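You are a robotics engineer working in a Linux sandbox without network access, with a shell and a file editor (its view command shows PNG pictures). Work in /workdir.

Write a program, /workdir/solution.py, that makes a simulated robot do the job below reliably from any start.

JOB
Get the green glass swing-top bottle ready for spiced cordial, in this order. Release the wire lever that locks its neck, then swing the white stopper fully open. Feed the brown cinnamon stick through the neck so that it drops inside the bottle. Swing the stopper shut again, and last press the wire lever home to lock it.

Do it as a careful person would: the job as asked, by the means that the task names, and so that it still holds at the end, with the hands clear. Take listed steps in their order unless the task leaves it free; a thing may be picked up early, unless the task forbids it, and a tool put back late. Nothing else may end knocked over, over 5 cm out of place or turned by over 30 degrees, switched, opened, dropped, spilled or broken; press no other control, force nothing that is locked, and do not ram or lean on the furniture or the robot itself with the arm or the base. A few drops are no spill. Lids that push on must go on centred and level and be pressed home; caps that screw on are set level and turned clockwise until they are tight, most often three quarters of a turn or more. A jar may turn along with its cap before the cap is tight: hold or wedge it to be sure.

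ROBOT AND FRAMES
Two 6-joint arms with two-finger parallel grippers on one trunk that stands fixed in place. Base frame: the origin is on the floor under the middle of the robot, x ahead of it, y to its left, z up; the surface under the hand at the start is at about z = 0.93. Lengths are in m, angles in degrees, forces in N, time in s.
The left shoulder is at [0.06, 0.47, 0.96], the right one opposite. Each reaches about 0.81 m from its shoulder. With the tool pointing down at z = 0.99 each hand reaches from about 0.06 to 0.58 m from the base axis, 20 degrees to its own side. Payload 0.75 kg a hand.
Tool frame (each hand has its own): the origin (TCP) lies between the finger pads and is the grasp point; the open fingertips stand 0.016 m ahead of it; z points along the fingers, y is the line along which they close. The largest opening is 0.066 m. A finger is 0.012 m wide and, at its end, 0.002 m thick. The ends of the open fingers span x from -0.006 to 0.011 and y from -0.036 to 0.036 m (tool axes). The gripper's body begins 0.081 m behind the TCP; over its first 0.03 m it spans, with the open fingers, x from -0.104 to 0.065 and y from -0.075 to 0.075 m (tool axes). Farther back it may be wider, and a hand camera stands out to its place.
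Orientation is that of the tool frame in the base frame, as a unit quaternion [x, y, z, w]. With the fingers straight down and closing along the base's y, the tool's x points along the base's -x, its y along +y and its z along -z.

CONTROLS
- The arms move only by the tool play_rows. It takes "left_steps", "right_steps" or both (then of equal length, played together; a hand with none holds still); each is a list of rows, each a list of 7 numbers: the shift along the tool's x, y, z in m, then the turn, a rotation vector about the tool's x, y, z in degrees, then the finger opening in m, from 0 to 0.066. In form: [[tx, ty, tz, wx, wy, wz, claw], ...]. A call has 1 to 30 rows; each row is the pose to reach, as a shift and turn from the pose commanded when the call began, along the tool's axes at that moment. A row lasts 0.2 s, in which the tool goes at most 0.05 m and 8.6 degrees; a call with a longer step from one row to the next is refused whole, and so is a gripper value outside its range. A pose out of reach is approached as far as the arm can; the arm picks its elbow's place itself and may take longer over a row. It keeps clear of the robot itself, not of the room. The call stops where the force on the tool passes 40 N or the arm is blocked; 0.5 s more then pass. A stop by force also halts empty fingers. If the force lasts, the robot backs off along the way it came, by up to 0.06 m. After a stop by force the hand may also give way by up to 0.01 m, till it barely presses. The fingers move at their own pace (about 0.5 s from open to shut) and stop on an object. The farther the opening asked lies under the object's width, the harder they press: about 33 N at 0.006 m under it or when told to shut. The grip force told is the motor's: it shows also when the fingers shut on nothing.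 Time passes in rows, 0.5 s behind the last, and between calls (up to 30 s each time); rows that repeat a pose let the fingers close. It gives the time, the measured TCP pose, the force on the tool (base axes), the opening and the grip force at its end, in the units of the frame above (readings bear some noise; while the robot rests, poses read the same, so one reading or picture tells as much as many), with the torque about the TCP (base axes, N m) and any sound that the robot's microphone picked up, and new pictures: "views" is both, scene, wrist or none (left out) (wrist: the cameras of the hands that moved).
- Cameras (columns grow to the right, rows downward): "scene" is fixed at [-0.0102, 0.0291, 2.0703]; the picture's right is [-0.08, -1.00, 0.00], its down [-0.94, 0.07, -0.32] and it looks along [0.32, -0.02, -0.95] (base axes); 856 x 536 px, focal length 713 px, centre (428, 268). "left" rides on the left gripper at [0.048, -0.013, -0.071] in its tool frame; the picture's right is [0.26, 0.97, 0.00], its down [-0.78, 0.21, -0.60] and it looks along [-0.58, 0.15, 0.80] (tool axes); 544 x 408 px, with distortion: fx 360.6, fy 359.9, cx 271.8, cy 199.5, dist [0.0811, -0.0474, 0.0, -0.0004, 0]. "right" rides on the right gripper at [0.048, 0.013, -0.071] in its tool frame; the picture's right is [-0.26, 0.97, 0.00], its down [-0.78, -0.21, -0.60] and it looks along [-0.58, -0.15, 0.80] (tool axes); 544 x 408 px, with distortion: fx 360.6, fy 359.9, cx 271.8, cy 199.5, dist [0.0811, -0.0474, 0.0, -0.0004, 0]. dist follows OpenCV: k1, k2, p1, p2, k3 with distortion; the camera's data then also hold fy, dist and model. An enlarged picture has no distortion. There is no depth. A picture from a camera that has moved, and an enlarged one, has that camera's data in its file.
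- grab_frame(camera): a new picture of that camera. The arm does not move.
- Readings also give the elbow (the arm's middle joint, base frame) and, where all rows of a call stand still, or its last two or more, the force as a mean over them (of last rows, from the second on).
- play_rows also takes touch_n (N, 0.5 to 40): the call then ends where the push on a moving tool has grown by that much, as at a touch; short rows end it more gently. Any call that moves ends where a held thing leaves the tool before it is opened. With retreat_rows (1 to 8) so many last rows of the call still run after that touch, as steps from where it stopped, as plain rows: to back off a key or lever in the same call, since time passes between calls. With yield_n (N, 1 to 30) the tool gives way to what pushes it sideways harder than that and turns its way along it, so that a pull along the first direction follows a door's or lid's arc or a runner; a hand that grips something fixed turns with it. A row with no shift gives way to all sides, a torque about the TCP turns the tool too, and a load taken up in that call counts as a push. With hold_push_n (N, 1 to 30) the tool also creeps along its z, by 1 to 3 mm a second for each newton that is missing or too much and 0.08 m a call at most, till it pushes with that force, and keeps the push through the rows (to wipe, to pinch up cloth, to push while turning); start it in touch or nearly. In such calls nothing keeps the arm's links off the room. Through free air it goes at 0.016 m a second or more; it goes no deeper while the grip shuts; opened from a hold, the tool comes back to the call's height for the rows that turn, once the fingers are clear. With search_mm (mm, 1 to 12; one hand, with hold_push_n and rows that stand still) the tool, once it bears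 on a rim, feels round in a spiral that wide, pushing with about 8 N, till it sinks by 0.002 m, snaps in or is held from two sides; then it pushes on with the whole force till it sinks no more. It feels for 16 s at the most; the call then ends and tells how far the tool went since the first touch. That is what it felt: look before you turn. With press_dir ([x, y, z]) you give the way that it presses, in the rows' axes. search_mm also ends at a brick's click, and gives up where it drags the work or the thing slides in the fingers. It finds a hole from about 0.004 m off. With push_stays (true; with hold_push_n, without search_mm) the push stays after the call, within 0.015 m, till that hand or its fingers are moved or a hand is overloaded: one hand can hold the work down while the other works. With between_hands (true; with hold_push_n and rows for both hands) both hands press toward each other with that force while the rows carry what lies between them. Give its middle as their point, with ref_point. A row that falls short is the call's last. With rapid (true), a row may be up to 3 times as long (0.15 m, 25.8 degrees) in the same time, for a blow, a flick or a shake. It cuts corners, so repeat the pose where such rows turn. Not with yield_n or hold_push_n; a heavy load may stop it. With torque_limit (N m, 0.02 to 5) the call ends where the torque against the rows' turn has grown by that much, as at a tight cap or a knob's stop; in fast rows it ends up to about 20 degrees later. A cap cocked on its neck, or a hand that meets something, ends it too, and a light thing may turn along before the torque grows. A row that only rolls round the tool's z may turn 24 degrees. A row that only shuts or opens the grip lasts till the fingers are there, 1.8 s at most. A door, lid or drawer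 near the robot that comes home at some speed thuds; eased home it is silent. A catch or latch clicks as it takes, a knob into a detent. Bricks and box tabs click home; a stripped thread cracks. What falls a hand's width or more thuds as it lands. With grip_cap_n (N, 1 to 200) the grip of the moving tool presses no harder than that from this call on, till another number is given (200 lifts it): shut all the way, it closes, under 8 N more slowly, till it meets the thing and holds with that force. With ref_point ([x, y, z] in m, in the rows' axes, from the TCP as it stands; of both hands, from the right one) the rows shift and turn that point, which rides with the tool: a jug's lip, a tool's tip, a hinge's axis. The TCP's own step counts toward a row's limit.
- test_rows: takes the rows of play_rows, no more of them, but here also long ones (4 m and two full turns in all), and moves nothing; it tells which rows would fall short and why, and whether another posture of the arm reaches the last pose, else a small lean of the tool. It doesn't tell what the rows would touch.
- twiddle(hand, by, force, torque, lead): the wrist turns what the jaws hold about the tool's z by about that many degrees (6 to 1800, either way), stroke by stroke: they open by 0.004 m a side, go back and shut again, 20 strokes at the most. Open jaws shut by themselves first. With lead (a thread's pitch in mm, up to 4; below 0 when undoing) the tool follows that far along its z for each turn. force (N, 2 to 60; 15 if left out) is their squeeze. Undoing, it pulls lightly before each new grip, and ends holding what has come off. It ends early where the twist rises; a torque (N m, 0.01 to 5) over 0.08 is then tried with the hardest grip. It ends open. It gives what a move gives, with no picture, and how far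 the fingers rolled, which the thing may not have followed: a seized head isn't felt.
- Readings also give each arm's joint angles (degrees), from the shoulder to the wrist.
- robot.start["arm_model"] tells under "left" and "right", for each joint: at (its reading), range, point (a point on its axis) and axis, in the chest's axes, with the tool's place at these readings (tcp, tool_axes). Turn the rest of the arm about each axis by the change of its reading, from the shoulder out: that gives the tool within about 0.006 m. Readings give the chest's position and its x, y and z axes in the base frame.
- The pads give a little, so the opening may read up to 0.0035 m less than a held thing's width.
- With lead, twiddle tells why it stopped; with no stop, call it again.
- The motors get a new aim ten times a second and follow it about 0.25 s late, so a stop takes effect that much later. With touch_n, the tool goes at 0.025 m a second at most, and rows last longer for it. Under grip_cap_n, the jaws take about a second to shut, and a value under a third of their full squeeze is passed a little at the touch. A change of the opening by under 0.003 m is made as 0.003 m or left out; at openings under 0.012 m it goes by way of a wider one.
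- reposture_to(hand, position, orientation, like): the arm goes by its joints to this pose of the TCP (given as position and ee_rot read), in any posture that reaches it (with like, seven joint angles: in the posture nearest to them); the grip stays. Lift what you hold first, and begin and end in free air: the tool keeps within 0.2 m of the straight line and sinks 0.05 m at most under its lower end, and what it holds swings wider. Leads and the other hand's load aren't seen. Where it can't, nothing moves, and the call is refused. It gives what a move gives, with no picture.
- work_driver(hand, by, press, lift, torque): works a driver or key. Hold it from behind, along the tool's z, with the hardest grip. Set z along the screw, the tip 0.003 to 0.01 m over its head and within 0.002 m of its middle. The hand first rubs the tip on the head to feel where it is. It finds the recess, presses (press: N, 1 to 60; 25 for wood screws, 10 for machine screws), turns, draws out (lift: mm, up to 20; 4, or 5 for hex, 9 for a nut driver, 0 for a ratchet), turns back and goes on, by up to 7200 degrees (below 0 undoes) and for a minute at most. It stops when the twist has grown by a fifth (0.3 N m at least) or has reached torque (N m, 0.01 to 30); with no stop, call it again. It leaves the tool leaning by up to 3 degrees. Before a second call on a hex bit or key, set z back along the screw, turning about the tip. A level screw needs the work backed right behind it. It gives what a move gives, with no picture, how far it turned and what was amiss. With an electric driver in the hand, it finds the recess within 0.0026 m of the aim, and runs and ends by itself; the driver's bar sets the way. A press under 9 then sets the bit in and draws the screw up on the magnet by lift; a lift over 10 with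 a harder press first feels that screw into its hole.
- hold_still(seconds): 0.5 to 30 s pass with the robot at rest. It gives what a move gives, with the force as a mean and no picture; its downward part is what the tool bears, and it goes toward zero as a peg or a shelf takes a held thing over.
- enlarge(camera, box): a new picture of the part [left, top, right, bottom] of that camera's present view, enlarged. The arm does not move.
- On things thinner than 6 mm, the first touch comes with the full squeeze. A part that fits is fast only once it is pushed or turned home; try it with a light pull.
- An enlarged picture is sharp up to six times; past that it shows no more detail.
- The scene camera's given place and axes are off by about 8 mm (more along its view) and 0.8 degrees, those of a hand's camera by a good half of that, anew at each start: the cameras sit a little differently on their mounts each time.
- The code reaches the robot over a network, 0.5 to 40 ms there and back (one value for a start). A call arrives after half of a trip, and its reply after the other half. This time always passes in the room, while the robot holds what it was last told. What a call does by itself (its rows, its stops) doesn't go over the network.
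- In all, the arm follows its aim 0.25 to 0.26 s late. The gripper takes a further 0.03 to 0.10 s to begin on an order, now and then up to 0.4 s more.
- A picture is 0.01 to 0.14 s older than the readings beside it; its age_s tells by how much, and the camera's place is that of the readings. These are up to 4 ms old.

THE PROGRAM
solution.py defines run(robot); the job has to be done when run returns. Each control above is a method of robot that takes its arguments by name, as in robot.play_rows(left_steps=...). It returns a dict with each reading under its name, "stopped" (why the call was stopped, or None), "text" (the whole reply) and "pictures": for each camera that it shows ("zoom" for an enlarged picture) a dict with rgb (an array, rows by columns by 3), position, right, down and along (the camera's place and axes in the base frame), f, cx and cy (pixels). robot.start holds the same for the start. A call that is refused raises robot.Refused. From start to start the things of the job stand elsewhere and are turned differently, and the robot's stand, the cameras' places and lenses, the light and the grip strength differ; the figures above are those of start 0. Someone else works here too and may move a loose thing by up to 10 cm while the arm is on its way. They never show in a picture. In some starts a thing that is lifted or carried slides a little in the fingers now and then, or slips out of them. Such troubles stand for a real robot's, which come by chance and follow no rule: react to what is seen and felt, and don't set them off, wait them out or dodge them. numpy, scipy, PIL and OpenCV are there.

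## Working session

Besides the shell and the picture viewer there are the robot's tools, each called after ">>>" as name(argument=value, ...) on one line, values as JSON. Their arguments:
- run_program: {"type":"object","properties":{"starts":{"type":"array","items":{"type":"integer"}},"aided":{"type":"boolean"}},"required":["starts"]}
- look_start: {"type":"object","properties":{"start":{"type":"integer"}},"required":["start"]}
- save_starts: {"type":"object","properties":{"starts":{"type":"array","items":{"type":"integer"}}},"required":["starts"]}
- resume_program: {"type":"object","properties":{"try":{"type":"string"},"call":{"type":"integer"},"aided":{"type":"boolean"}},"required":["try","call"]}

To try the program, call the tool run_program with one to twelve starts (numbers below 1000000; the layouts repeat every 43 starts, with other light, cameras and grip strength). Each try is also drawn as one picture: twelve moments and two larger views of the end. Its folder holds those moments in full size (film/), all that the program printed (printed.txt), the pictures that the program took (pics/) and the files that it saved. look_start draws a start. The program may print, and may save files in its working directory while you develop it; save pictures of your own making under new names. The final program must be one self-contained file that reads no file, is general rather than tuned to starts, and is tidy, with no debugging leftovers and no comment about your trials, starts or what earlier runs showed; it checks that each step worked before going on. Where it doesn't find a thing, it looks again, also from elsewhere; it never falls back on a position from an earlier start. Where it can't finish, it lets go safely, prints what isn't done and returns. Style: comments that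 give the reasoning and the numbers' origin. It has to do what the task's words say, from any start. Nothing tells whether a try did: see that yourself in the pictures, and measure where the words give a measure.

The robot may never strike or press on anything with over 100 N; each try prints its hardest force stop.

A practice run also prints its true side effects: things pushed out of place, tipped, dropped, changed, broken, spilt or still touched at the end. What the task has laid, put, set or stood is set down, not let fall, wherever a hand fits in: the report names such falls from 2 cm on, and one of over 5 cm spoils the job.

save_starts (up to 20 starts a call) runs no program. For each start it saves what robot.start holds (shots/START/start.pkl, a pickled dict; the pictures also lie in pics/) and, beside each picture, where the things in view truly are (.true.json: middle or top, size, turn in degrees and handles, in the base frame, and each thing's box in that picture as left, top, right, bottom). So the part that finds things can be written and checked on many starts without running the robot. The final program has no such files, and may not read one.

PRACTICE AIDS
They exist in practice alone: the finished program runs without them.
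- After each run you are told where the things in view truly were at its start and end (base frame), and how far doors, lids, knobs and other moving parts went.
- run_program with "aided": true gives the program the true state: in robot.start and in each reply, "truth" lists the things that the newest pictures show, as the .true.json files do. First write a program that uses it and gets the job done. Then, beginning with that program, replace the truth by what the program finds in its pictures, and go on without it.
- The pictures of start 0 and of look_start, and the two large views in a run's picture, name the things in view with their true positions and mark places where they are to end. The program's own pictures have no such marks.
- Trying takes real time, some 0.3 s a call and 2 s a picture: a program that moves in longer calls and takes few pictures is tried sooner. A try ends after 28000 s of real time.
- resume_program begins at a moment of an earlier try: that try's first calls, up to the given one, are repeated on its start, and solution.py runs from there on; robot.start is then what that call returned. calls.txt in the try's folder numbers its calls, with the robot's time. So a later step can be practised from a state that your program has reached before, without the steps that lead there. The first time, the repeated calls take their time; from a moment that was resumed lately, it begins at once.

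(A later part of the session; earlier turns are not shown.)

```bash
cd /workdir && ls && wc -l src/*.py && cat src/1_base.py src/2_bottle.py
```

```text
__pycache__
build.sh
bundle.py
core.py
dbg.py
ed.py
fing.py
fing2.py
lib.py
old
pics
runs
shots
solution.py
src
start0
t1.py
t10.py
t11.py
t12.py
t13.py
t2.py
t3.py
t4.py
t5.py
t6.py
t7.py
t8.py
t9.py
tmp
tools.py
tune.py
  235 src/1_base.py
  283 src/2_bottle.py
   68 src/3_search.py
  258 src/4_arm.py
  226 src/5_poses.py
  573 src/6_job.py
 1643 total
"""Unlock and open a swing-top bottle, drop a cinnamon stick into it, then shut and lock it again.

Neither arm reaches the bottle from above, so both work on it from the side. The left hand stands the
bottle where the right one can get at its lever, and steadies it. The right hand works the lever and the
stopper and brings the stick. In the end the bottle is put back as it stood.

The arms' readings are off by more than the job allows, so each fine move is aimed with that hand's own
camera, by fitting an outline model of the bottle or the stick to its picture.
"""

import collections
import copy
import itertools

import cv2
import numpy as np
from scipy.ndimage import map_coordinates
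from scipy.optimize import least_squares
from scipy.spatial.transform import Rotation

# Lengths are in metres and angles in degrees.
MM = 0.001
UP = np.array([0.0, 0.0, 1.0])
COUNTER_Z = 0.93
FULL_GAP = 0.066


class Trouble(Exception):
    """Something did not go as it should."""


# ---------------------------------------------------------------- geometry

def unit(v):
    v = np.asarray(v, float)
    return v / np.linalg.norm(v, axis=-1, keepdims=True)


def wrap(angle):
    return (angle + 180.0) % 360.0 - 180.0


def turn(axis, angle):
    return Rotation.from_rotvec(np.multiply.outer(angle, np.asarray(axis, float)), degrees=True).as_matrix()


def heading(v):
    return float(np.degrees(np.arctan2(v[1], v[0])))


def rise(v):
    return float(np.degrees(np.arctan2(v[2], np.hypot(v[0], v[1]))))


def level(azimuth):
    return np.array([np.cos(np.radians(azimuth)), np.sin(np.radians(azimuth)), 0.0])


def flat_distance(a, b):
    return np.linalg.norm((a - b)[..., :2], axis=-1)


def onto(a, b):
    """The least turn that takes direction a to direction b."""
    return Rotation.align_vectors([b], [a])[0].as_matrix()


def tool_axes(azimuth, pitch, roll=0.0):
    """Fingers toward azimuth, pitched down by pitch; at roll 0 they close level, camera underneath."""
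    z = level(azimuth) * np.cos(np.radians(pitch)) - UP * np.sin(np.radians(pitch))
    y = level(azimuth + 90)
    return np.column_stack([np.cross(y, z), y, z]) @ turn(UP, roll)


def circle(normal, count):
    """Unit vectors evenly spread round normal."""
    a = unit(np.cross(normal, [1.0, 0.0, 0.0] if abs(normal[2]) > 0.5 else UP))
    t = np.linspace(0, 2 * np.pi, count, endpoint=False)[:, None]
    return np.cos(t) * a + np.sin(t) * np.cross(normal, a)


def along(corners, spacing):
    """Evenly spaced points on the line through these corners, and its direction at each."""
    length = np.r_[0, np.cumsum(np.linalg.norm(np.diff(corners, axis=0), axis=1))]
    t = np.arange(spacing / 2, length[-1], spacing)
    behind, points, ahead = (np.stack([np.interp(t + d, length, c) for c in np.transpose(corners)], 1)
                             for d in (-spacing / 2, 0, spacing / 2))
    return points, unit(ahead - behind)


# ---------------------------------------------------------------- pictures

def sample(image, uv):
    return map_coordinates(image, [uv[..., 1], uv[..., 0]], order=1, mode="nearest")


def look_up(image, uv):
    uv = uv.astype(np.float32)
    return cv2.remap(image, uv[..., 0], uv[..., 1], cv2.INTER_LINEAR, borderMode=cv2.BORDER_CONSTANT)


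def blur(image, sigma):
    return cv2.GaussianBlur(np.asarray(image, np.float32), (0, 0), sigma)


def gradient(image):
    return cv2.Sobel(image, -1, 1, 0, scale=0.125), cv2.Sobel(image, -1, 0, 1, scale=0.125)


def redness(rgb):
    """About 0 for grey and green, 0.2 for the wood, 0.4 for cinnamon and 0.6 for the gasket, in any light."""
    return (rgb[..., 0] - np.maximum(rgb[..., 1], rgb[..., 2])) / (rgb[..., 0] + 15)


def edges(rgb):
    """The edge's direction at each pixel as a doubled angle. Any clear edge has a length near 1,
    light on dark or dark on light, since glass and bright wire take their look from the room."""
    gx, gy = gradient(np.log(rgb + 20))
    xx, xy, yy = (gx * gx).sum(2), (gx * gy).sum(2), (gy * gy).sum(2)
    strength = np.sqrt(xx + yy)
    return np.stack([xx - yy, 2 * xy], -1) / ((strength + 1e-6) * (strength + 0.06))[..., None]


class View:
    """A picture with its camera, whose axes are right, down and along."""

    def __init__(self, pic, position=None, axes=None):
        self.rgb = pic["rgb"]
        self.position = np.asarray(pic["position"], float) if position is None else position
        self.axes = np.column_stack([pic["right"], pic["down"], pic["along"]]) if axes is None else axes
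        self.f, self.centre = np.array([pic["f"], pic.get("fy", pic["f"])]), np.array([pic["cx"], pic["cy"]])
        self.dist = pic.get("dist")
        self.size = np.array(self.rgb.shape[1::-1])
        self.clear = np.ones(self.rgb.shape[:2], np.float32)

    def pixel(self, d):
        """Where a direction, in the camera's axes, falls in the picture."""
        xy = d[..., :2] / np.maximum(d[..., 2:], 1e-3)
        if self.dist is not None:
            r2 = np.minimum((xy ** 2).sum(-1, keepdims=True), 1.5)
            xy = xy * (1 + r2 * (self.dist[0] + r2 * self.dist[1]))
        return self.centre + self.f * xy

    def project(self, points):
        return self.pixel((points - self.position) @ self.axes)

    def ray(self, uv):
        """The way from the camera to depth 1 at that pixel of an enlarged picture."""
        return self.axes @ np.r_[(uv - self.centre) / self.f, 1.0]

    def depth(self, point):
        return float((point - self.position) @ self.axes[:, 2])

    def scale(self, point):
        """Pixels a millimetre at that point."""
        return self.f[0] * MM / max(self.depth(point), 0.02)

    def on_plane(self, point, through, normal):
        """Where the line of sight through point meets that plane."""
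        sight = point - self.position
        return self.position + sight * ((through - self.position) @ normal) / (sight @ normal)

    def hide(self, corners):
        """Mark the part of the picture that a convex body with these corners covers."""
        hull = cv2.convexHull(np.round(self.project(corners)).astype(np.int32))
        cv2.fillConvexPoly(self.clear, hull, 0.0)
        cv2.polylines(self.clear, [hull], True, 0.0, int(2 * self.scale(corners[0])) + 1)

    def shows(self, uv):
        return sample(self.clear, uv) * np.all((uv >= 3) & (uv <= self.size - 4), -1) > 0.5

    def boundless(self):
        """The same camera with no edges to its picture and nothing in its way."""
        view = copy.copy(self)
        view.shows = lambda uv: np.ones(uv.shape[:-1], bool)
        return view


def enlarge(robot, camera, view, point, half):
    """A new picture of what lies within half (m) of point, or as near to that as the camera's field allows."""
    reach = np.clip(half / MM * view.scale(point) / view.size[1], 1 / 16, 1 / 2) * view.size
    middle = np.clip(view.project(point), reach, view.size - reach)
    box = [int(round(v)) for v in (*(middle - reach), *(middle + reach))]
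    return robot.enlarge(camera=camera, box=box)["pictures"]["zoom"]


# ---------------------------------------------------------------- hand cameras

# A finger as the hand's camera sees it (tool axes, y from its pad): the four corners of its outline near
# the tip, measured in the cameras' pictures, and the same edges drawn on to where they leave the picture.
FINGER_OUTLINE = np.array([[12.5, 13.6, -10.0], [7.9, 0.4, 16.0], [-2.2, 0.0, 15.1], [-11.4, 2.6, -10.0]]) * MM
FINGER_BODY = np.vstack([FINGER_OUTLINE, np.array([[18.7, 31.4, -45], [-24.2, 6.2, -45], [-24.2, 31.4, -45]]) * MM])
TIP = np.array([2.8, 0.0, 16.0]) * MM


def nominal_mount(side):
    """The camera's place and axes on the right (1) or left (-1) tool, from the robot's description."""
    ahead = unit([-0.5765, -0.153 * side, 0.8025])
    down = unit(np.cross(ahead, [-0.2565 * side, 0.9665, 0.0]))
    return np.array([0.048, 0.0125 * side, -0.071]), np.column_stack([np.cross(down, ahead), down, ahead])


def fit_mount(pic, side):
    """Where the camera really sits (it is some 4 mm off), from the dark open fingers against the counter.

    Gives the mount and the share of the fingers' outline that agrees with it."""
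    view = View(pic)
    place, axes = nominal_mount(side)
    fingers = [along(((FINGER_OUTLINE + [0, FULL_GAP / 2, 0]) * [1, s, 1])[::-s], 2 * MM) for s in (-1, 1)]
    points, runs = (np.vstack(v) for v in zip(*fingers))

    def pixels(x, pts=points):
        return view.pixel((pts - place - x[:3] * MM) @ axes @ turn(x[3:], 1))

    x = np.zeros(6)
    out = unit(pixels(x, points + runs * MM) - pixels(x))[:, ::-1] * [1, -1]
    # First every shift within 16 mm, for the greatest step from dark to light across the outline.
    steps = np.arange(-16.0, 16.1)
    shifts = np.stack(np.meshgrid(steps, steps, steps[::2]), -1).reshape(-1, 3) @ axes.T
    uv = view.pixel((points[::2] - place - shifts[:, None] * MM) @ axes)
    light = np.log(blur(view.rgb, 1.5).max(2) + 10)
    step = sample(light, uv + 3 * out[::2]) - sample(light, uv - 3 * out[::2])
    x[:3] = shifts[np.clip(step, -0.5, 0.5).mean(1).argmax()]
    # Then shift and turn (the mount's turn is off by about half a degree) onto the nearest edges.
    light = blur(view.rgb, 0.8).max(2)
    for reach in (7, 4, 2.5):
        line = pixels(x)[:, None] + out[:, None] * np.arange(-reach, reach + 0.01, 0.25)[:, None]
        step = sample(light, line + out[:, None]) - sample(light, line - out[:, None])
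        edge, weight = line[np.arange(len(line)), step.argmax(1)], np.clip(step.max(1) / 15, 0, 1)
        fit = least_squares(lambda x: np.r_[weight * ((pixels(x) - edge) * out).sum(1), x[3:] / 0.5],
                            x, loss="soft_l1", f_scale=0.7)
        x = fit.x
    return (place + x[:3] * MM, axes @ turn(x[3:], 1)), np.mean((np.abs(fit.fun[:-3]) < 1.2) & (weight > 0.5))


# ---------------------------------------------------------------- models

# The bottle, measured in enlarged pictures from several sides. Its origin is the middle of the seated
# gasket; x points to the lever's side and z up. Profiles are (radius, height).
MOUTH_Z = COUNTER_Z + 0.2065
GLASS_PROFILE = np.array([[14.0, -2.0], [13.2, -24.0], [33.6, -89.2], [33.6, -150.0]]) * MM
CAP_PROFILE = np.array([[11.9, 0.8], [11.1, 11.2], [10.3, 12.8], [8.4, 14.2], [3.0, 15.4]]) * MM
GASKET_RADIUS, GASKET_HALF, WIRE_HALF = 12.2 * MM, 0.7 * MM, 0.8 * MM
LEVER_WIRE = np.array([[1.0, 15.9, -17.3], [14.4, 15.1, -26.5], [27.0, 6.7, -40.9],
                       [27.0, -6.7, -40.9], [14.4, -15.1, -26.5], [1.0, -15.9, -17.3]]) * MM
BAIL_WIRE = np.array([[-12.0, 17.2, -17.2], [0.0, 16.8, 9.7], [0.0, -16.8, 9.7], [-12.0, -17.2, -17.2]]) * MM
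LEVER_HINGE, STOPPER_HINGE = np.array([0.0, 0.0, -17.0]) * MM, np.array([-17.0, 0.0, -2.5]) * MM
HINGE_AXIS = np.array([0.0, -1.0, 0.0])
LEVER_OPEN, STOPPER_OPEN = 60.0, 130.0
# The stick is a bar with rounded edges; x runs along it and z is up as it lies.
STICK_HALF, STICK_ROUNDING = np.array([35.0, 4.5, 4.0]) * MM, 2.6 * MM
STICK_END = STICK_HALF * [1, 0, 0]


def swung(points, hinge, angle):
    """Points of the lever or the stopper (bottle's axes) once it has opened by angle."""
    return (np.asarray(points) - hinge) @ turn(HINGE_AXIS, angle).T + hinge


def silhouette(points, eye, spacing):
    """The outline of a convex body's points as seen from eye, clockwise in the picture."""
    flat = unit(points - eye) @ circle(unit(points.mean(0) - eye), 4)[:2].T
    hull = points[cv2.convexHull(flat.astype(np.float32), returnPoints=False)[:, 0]]
    return along(np.vstack([hull, hull[:1]]), spacing)


class Thing:
    """A pose, the angles of its hinges, and how well it fitted a picture (0 to 1).

    A kind of thing gives features(view), an image of several channels, and outlines(view): for each of
    its parts the points that should show, the features wanted there, and the hinge they ride on."""

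    hinges = ()
    # Under this much outline (about so many millimetres) a fit means little, and its score is marked down.
    least_outline = 120.0

    def __init__(self, origin, axes, angles=(0.0, 0.0)):
        self.origin, self.axes, self.angles = origin, axes, np.array(angles[:len(self.hinges)], float)
        self.score = 0.0

    @property
    def facing(self):
        return heading(self.axes[:, 0])

    def at(self, point):
        return self.origin + np.asarray(point) @ self.axes.T

    def moved(self, shift=0.0, spin=np.eye(3), about=None):
        about = self.origin if about is None else about
        return type(self)(about + spin @ (self.origin - about) + shift, spin @ self.axes, self.angles)

    def in_picture(self, view, points, runs):
        """The points that show; at each the edge to expect, the way inward, and how much of it shows."""
        uv = view.project(self.at(points))
        keep = view.shows(uv)
        run = (view.project(self.at(points + runs * MM)) - uv)[keep] / view.scale(self.origin)
        length = np.linalg.norm(run, axis=1, keepdims=True) + 1e-6
        x, y = (run / length).T
        return points[keep], np.stack([y * y - x * x, -2 * x * y], 1), np.stack([-y, x], 1), np.minimum(length, 1)


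class Stick(Thing):
    corners = np.stack(np.meshgrid(*[[-1, 1]] * 3), -1).reshape(-1, 3) * (STICK_HALF - STICK_ROUNDING)
    # How far a guess may be out: in its lean in the picture, and in its turns about its own axes.
    lean, turns = 5.0, (3.0, 2.0, 4.0)

    def features(self, view):
        """Edges, and the way in which the picture gets redder (shadows have edges too, but no colour)."""
        red = np.maximum(redness(blur(view.rgb, 0.7)), 0)
        slope = np.stack(gradient(blur(red, 0.4 * view.scale(self.origin) + 0.5)), -1)
        slope /= np.linalg.norm(slope, axis=-1, keepdims=True) + 0.02 / view.scale(self.origin)
        return np.dstack([edges(blur(view.rgb, 0.7)), slope]) * view.clear[..., None]

    def outlines(self, view):
        eye = (view.position - self.origin) @ self.axes
        skin = np.vstack([c + STICK_ROUNDING * circle(unit(c - eye), 16) for c in self.corners])
        points, edge, inward, share = self.in_picture(view, *silhouette(skin, eye, MM))
        return [(points, np.hstack([edge, inward]) * share, None)]


class HeldStick(Stick):
    """Between the flat pads it is free only to swing about y, and it may be seen end on."""

    lean, turns, least_outline = 0.0, (1.0, 3.0, 0.4), 80.0


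class Bottle(Thing):
    hinges = (LEVER_HINGE, STOPPER_HINGE)

    @property
    def lever(self):
        return self.angles[0]

    @property
    def stopper(self):
        return self.angles[1]

    def features(self, view):
        """Edges, and what is redder than its surroundings."""
        rgb = blur(view.rgb, 0.7)
        red = np.clip((redness(rgb) - 0.15) / 0.3, 0, 1)
        return np.dstack([edges(rgb), red - blur(red, 3 * view.scale(self.origin))]) * view.clear[..., None]

    def outlines(self, view):
        eye = (view.position - self.origin) @ self.axes
        eye_on_cap = swung(eye, STOPPER_HINGE, -self.stopper)
        parts = []

        def add(points, runs, hinge, edge_weight, red_weight=0.0):
            points, edge, _, share = self.in_picture(view, points, runs)
            parts.append((points, np.hstack([edge * edge_weight * share, red_weight * share]), hinge))

        for (points, runs), hinge in ((glass_outline(eye, self.stopper > 60), None),
                                      (wire_outline(swung(LEVER_WIRE, LEVER_HINGE, self.lever), eye), 0),
                                      (wire_outline(swung(BAIL_WIRE, STOPPER_HINGE, self.stopper), eye), 1)):
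            free = ~behind_cap(swung(points, STOPPER_HINGE, -self.stopper), eye_on_cap)
            add(points[free], runs[free], hinge, 1.0)
        # The white cap and the red of its gasket are the surest marks, so they weigh more.
        for (points, runs), weights in zip(stopper_outlines(eye_on_cap), ((1.5, 0.0), (1.0, 0.0), (0.0, 1.5))):
            add(swung(points, STOPPER_HINGE, self.stopper), swung(runs, 0, self.stopper), 1, *weights)
        return [part for part in parts if len(part[0])]


def behind_cap(points, eye):
    """Which points the cap hides from eye (the cap's axes)."""
    path = points[:, None] + unit(eye - points)[:, None] * np.arange(0, 70, 2)[:, None] * MM
    inside = flat_distance(path, 0) < CAP_PROFILE[0, 0]
    return (inside & (path[..., 2] > -MM) & (path[..., 2] < CAP_PROFILE[-2, 1])).any(1)


def stopper_outlines(eye):
    """From eye (the cap's axes): the cap's silhouette above the gasket, the gasket's rims, and its red band."""
    out = circle(UP, 56)
    points, runs = silhouette(np.vstack([out * r + UP * z for r, z in CAP_PROFILE]), eye, 1.2 * MM)
    on_gasket = points + (eye - points) * (points[:, 2] / (points[:, 2] - eye[2]))[:, None]
    keep = (points[:, 2] > 2 * MM) & ((eye[2] > 0) | (flat_distance(on_gasket, 0) > GASKET_RADIUS + 0.5 * MM))
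    rim, round_rim = out * GASKET_RADIUS, np.cross(UP, out)
    lower, upper, near = rim - UP * GASKET_HALF, rim + UP * GASKET_HALF, ((eye - rim) * out).sum(1) > 0
    low, high = near | (eye[2] < 0), near | (~behind_cap(upper, eye) & (eye[2] > 0))
    red = np.where(near[:, None], rim, upper) - out * 0.3 * MM
    return ((points[keep], runs[keep]),
            (np.vstack([lower[low], upper[high]]), np.vstack([round_rim[low], round_rim[high]])),
            (red[high], round_rim[high]))


def glass_outline(eye, is_open):
    """The sides of neck, shoulder and body that have a silhouette from eye, and the lip of the open mouth."""
    out = circle(UP, 44 * is_open)
    lines = [(out * GLASS_PROFILE[0, 0] + UP * GLASS_PROFILE[0, 1], np.cross(UP, out))]
    for (r0, z0), (r1, z1) in zip(GLASS_PROFILE, GLASS_PROFILE[1:]):
        cosine = (r0 + (r1 - r0) * (eye[2] - z0) / (z1 - z0)) / flat_distance(eye, 0)
        for side in (-1, 1) if abs(cosine) < 0.9 else ():
            out = level(heading(eye) + side * np.degrees(np.arccos(cosine)))
            lines.append(along([out * r0 + UP * z0, out * r1 + UP * z1], 2 * MM))
    return tuple(np.vstack(v) for v in zip(*lines))


def wire_outline(corners, eye):
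    """Both edges of a wire, where it is not seen end on."""
    points, runs = along(corners, 2 * MM)
    side = np.cross(runs, unit(points - eye))
    keep = np.linalg.norm(side, axis=1) > 0.3
    side = unit(side[keep]) * WIRE_HALF
    return np.vstack([points[keep] + side, points[keep] - side]), np.vstack([runs[keep]] * 2)


# ---------------------------------------------------------------- fitting

def scores(view, field, thing, parts, origins, axes, swings):
    """How well the thing's outlines lie on the picture in each of many nearby poses."""
    total = np.zeros(len(origins))
    for points, wanted, hinge in parts:
        pivot = np.zeros(3) if hinge is None else thing.hinges[hinge]
        spin = axes if hinge is None else axes @ turn(HINGE_AXIS, swings[:, hinge])
        uv = view.project((origins + axes @ pivot)[:, None] + (points - pivot) @ spin.transpose(0, 2, 1))
        total += look_up(field, uv).reshape(len(origins), -1) @ wanted.ravel() if len(points) else 0.0
    return total


def refine(view, field, first, shifts, turns, swings=()):
    """Cross-entropy search for the best pose, on less and less blurred features.

    How far it may be from the first: shifts (three vectors), turns about its own axes, swings of its hinges."""
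    rng, count = np.random.default_rng(0), 6 + len(swings)
    mean, cover, thing = np.zeros(count), np.eye(count), first

    def poses(x):
        axes = first.axes @ Rotation.from_rotvec(x[:, 3:6] * turns, degrees=True).as_matrix()
        return first.origin + x[:, :3] @ shifts, axes, first.angles + x[:, 6:] * swings

    for width, rounds in ((0.8, 5), (0.4, 5), (0.2, 7)):
        blurred, parts = blur(field, max(width * view.scale(first.origin), 0.6)), thing.outlines(view)
        for _ in range(rounds):
            x = mean + rng.standard_normal((300, count)) @ np.linalg.cholesky(cover + 0.02 ** 2 * np.eye(count)).T
            origins, axes, angles = poses(x)
            score = scores(view, blurred, thing, parts, origins, axes, angles - thing.angles) - 0.5 * (x ** 2).sum(1)
            best = x[np.argsort(-score)[:30]]
            cover = 0.35 * cover + 0.65 * (best - mean).T @ (best - mean) / len(best)
            mean = best.mean(0)
        thing = type(first)(*(v[0] for v in poses(mean[None])))
    thing.score = rate(view, blurred, thing)
    return thing


def rate(view, field, thing):
    parts = thing.outlines(view)
    most = sum(np.linalg.norm(half, axis=1).sum() for _, wanted, _ in parts for half in np.hsplit(wanted, [2]))
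    score = scores(view, field, thing, parts, thing.origin[None], thing.axes[None], np.zeros((1, 2)))[0]
    return score / max(most, thing.least_outline)


def sight_shifts(view, point, across, deep):
    """Two shifts across the line of sight and one along it."""
    sight = unit(point - view.position)
    return np.vstack([circle(sight, 4)[:2] * across, sight * deep])


def scan(view, field, guess, reach, lean):
    """Slide the outlines over the picture at several distances and leans; gives the best few poses."""
    px, middle, sight = view.scale(guess.origin), view.project(guess.origin), guess.origin - view.position
    # At 1.3 pixels a millimetre, with a margin: the thing's origin may lie outside the picture.
    shrink, half, margin = min(1.0, 1.3 / px), 90, 40
    small = blur(cv2.resize(field, None, fx=shrink, fy=shrink, interpolation=cv2.INTER_AREA), 0.8)
    small = np.pad(small, [(margin, margin)] * 2 + [(0, 0)])
    at = (np.stack(np.indices(small.shape[:2])[::-1], -1) - margin + 0.5) / shrink - 0.5
    parts = guess.outlines(view.boundless())
    points, wanted = (np.vstack([part[k] for part in parts]) for k in (0, 1))
    near = np.linalg.norm(points, axis=1) < 65 * MM
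    # Distances go in steps of 5 %, which move the farthest wire by about its own width.
    most = min(0.7 * reach / view.depth(guess.origin), 0.35)
    tried, maps = [], []
    for stretch in np.linspace(-most, most, 2 * int(most / 0.05 + 0.8) + 1) if most > 0.03 else (0.0,):
        for roll in (-lean, 0, lean) if lean > 2.5 else (0,):
            tried.append(guess.moved(sight * stretch, turn(unit(sight), roll)))
            uv = np.round((view.project(tried[-1].at(points[near])) - middle) * shrink + half).astype(int).clip(0, 2 * half)
            stencil = np.zeros((2 * half + 1, 2 * half + 1, field.shape[2]), np.float32)
            np.add.at(stencil, (uv[:, 1], uv[:, 0]), wanted[near])
            maps.append(sum(cv2.filter2D(small[..., k], -1, stencil[..., k], borderType=cv2.BORDER_CONSTANT)
                            for k in range(field.shape[2])))
    score = np.where(np.linalg.norm(at - middle, axis=-1) < reach / MM * px, np.max(maps, 0), -np.inf)
    found, best = [], score.max()
    while len(found) < 3 and score.max() > max(0.75 * best, 0):
        k = np.unravel_index(score.argmax(), score.shape)
        pose = tried[np.argmax([m[k] for m in maps])]
        found.append(pose.moved(view.position + view.ray(at[k]) * view.depth(pose.origin) - pose.origin))
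        found[-1].score = score[k]
        score[np.linalg.norm(at - at[k], axis=-1) < 3 * px] = -np.inf
    return found


def best_fit(fits, guess):
    return max(fits, key=lambda thing: thing.score, default=guess.moved())


def fit_bottle(view, guess, reach, lean, swings, any_facing=False):
    """The best pose within reach (m) of the guess; with any_facing, however the bottle is turned."""
    field = guess.features(view)
    spread = sight_shifts(view, guess.origin, 1.2 * MM, min(0.4 * reach, 5 * MM)), (lean, lean, 3.0), swings
    # Shut, all but the wires is round, so the scan finds the place even where the facing is wrong.
    spins = range(0, 360, 30) if any_facing and guess.stopper > 30 else [0]
    poses = [pose for spin in spins for pose in scan(view, field, guess.moved(spin=turn(UP, spin)), reach, lean)]
    fits = [refine(view, field, pose, *spread) for pose in sorted(poses, key=lambda pose: -pose.score)[:4]]
    if any_facing and fits:
        bottle, blurred = best_fit(fits, guess), blur(field, 0.8 * view.scale(guess.origin))
        turned = [bottle.moved(spin=turn(bottle.axes[:, 2], angle)) for angle in range(0, 360, 5)]
        score = np.array([rate(view, blurred, pose) for pose in turned])
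        score[(score < np.roll(score, 1)) | (score < np.roll(score, -1))] = -np.inf
        fits += [refine(view, field, turned[k], *spread) for k in np.argsort(-score)[:4]]
    return best_fit(fits, guess)


def fit_stick(view, guess, reach):
    """The best pose of the stick within reach (m) of the guess."""
    field, shifts = guess.features(view), sight_shifts(view, guess.origin, 1.5 * MM, 6 * MM)
    poses = scan(view, field, guess, reach, guess.lean)
    return best_fit([refine(view, field, pose, shifts, guess.turns) for pose in poses], guess)
```

```bash
cd /workdir && cat src/3_search.py
```

```text
# ---------------------------------------------------------------- searching the counter

# The counter as far as the hands get over it, as a grid, and the offsets within a patch of that grid.
PLAN_STEP = 2 * MM
PLAN = np.stack(np.meshgrid(np.arange(0.22, 0.80, PLAN_STEP), np.arange(-0.55, 0.42, PLAN_STEP), indexing="ij"), -1)
OFFSETS = (np.stack(np.indices((51, 51)), -1) - 25) * PLAN_STEP


def plan_view(view, z):
    """The picture laid flat on the level z, and where that level shows in it at all."""
    points = np.dstack([PLAN, np.full(PLAN.shape[:2], z)])
    uv = view.project(points)
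    return look_up(blur(view.rgb, 0.6), uv), view.shows(uv) & ((points - view.position) @ view.axes[:, 2] > 0.03)


def patch_mean(image, mask):
    return cv2.filter2D(image, -1, (mask / mask.sum()).astype(np.float32), borderType=cv2.BORDER_REPLICATE)


def peaks(score, count):
    """The grid's best places that have any merit, 3 cm apart at least."""
    score, found = score.copy(), []
    while len(found) < count and score.max() > 0:
        found.append(np.unravel_index(score.argmax(), score.shape))
        score[flat_distance(PLAN, PLAN[found[-1]]) < 0.03] = -np.inf
    return found


def counter_edge(view):
    """The x at which the counter begins: toward the robot, the first line across it that has lost the wood's red."""
    rgb, seen = plan_view(view, COUNTER_Z)
    x, y = PLAN[:, 0, 0], PLAN[0, :, 1]
    red = np.ma.median(np.ma.array(redness(rgb), mask=~seen | (np.abs(y) > 0.2)), 1).filled(0.0)
    # The grain varies it by 0.03; the drawer fronts and the floor are less red by 0.1 and more.
    wood = np.median(red[np.abs(x - 0.47) < 0.03])
    return x[(red < wood - 0.06) & (x < 0.44)].max(initial=x[0])


def bottle_candidates(view):
    """Places where an even white spot of the cap's size is lighter than what lies round it."""
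    rgb, seen = plan_view(view, MOUTH_Z + 10 * MM)
    white = np.log(rgb.min(2) + 20)
    radius, angle = flat_distance(OFFSETS, 0), np.arctan2(OFFSETS[..., 1], OFFSETS[..., 0])
    sectors = [np.cos(angle - a) > 0.75 for a in np.arange(6) * np.pi / 3]
    inner = np.sort([patch_mean(white, s & (radius < 9 * MM)) for s in sectors], 0)
    outer = np.sort([patch_mean(white, s & (radius > 15 * MM) & (radius < 21 * MM)) for s in sectors], 0)
    # The hands, the floor and the clutter have white spots too, but not with bare wood all round them.
    wood = patch_mean(np.clip(redness(rgb) / 0.08, 0, 1), (radius > 35 * MM) & (radius < 50 * MM))
    score = (inner[0] - outer[3:].mean(0)) * (0.2 + wood)
    return [np.r_[PLAN[k], MOUTH_Z] for k in peaks(np.where(seen, score, 0), 6)]


def stick_candidates(view):
    """Places and headings where a bar of the stick's size is redder than both its sides and its ends."""
    rgb, seen = plan_view(view, COUNTER_Z + STICK_HALF[2])
    red, headings, maps = redness(rgb), np.arange(0, 180, 7.5), []
    for azimuth in headings:
        u, v = OFFSETS @ level(azimuth)[:2] / MM, OFFSETS @ level(azimuth + 90)[:2] / MM
        bar = np.min([patch_mean(red, (abs(v) < 3.5) & (abs(u - mid) < 11)) for mid in (-21, 0, 21)], 0)
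        sides = np.sort([patch_mean(red, (abs(v - mid) < 2.5) & (abs(u) < 33)) for mid in (-12, 12)], 0)
        ends = np.max([patch_mean(red, (abs(v) < 4) & (abs(u - mid) < 3)) for mid in (-44, 44)], 0)
        # Both sides are the same wood, unlike those of a reddish edge in the clutter.
        maps.append((bar - np.maximum(sides[1], (sides[1] + ends) / 2)) * np.clip(sides[0] / 0.1, 0.3, 1))
    best = headings[np.argmax(maps, 0)]
    return [Stick(np.r_[PLAN[k], COUNTER_Z + STICK_HALF[2]], turn(UP, best[k]))
            for k in peaks(np.where(seen, np.max(maps, 0), 0), 4)]
```

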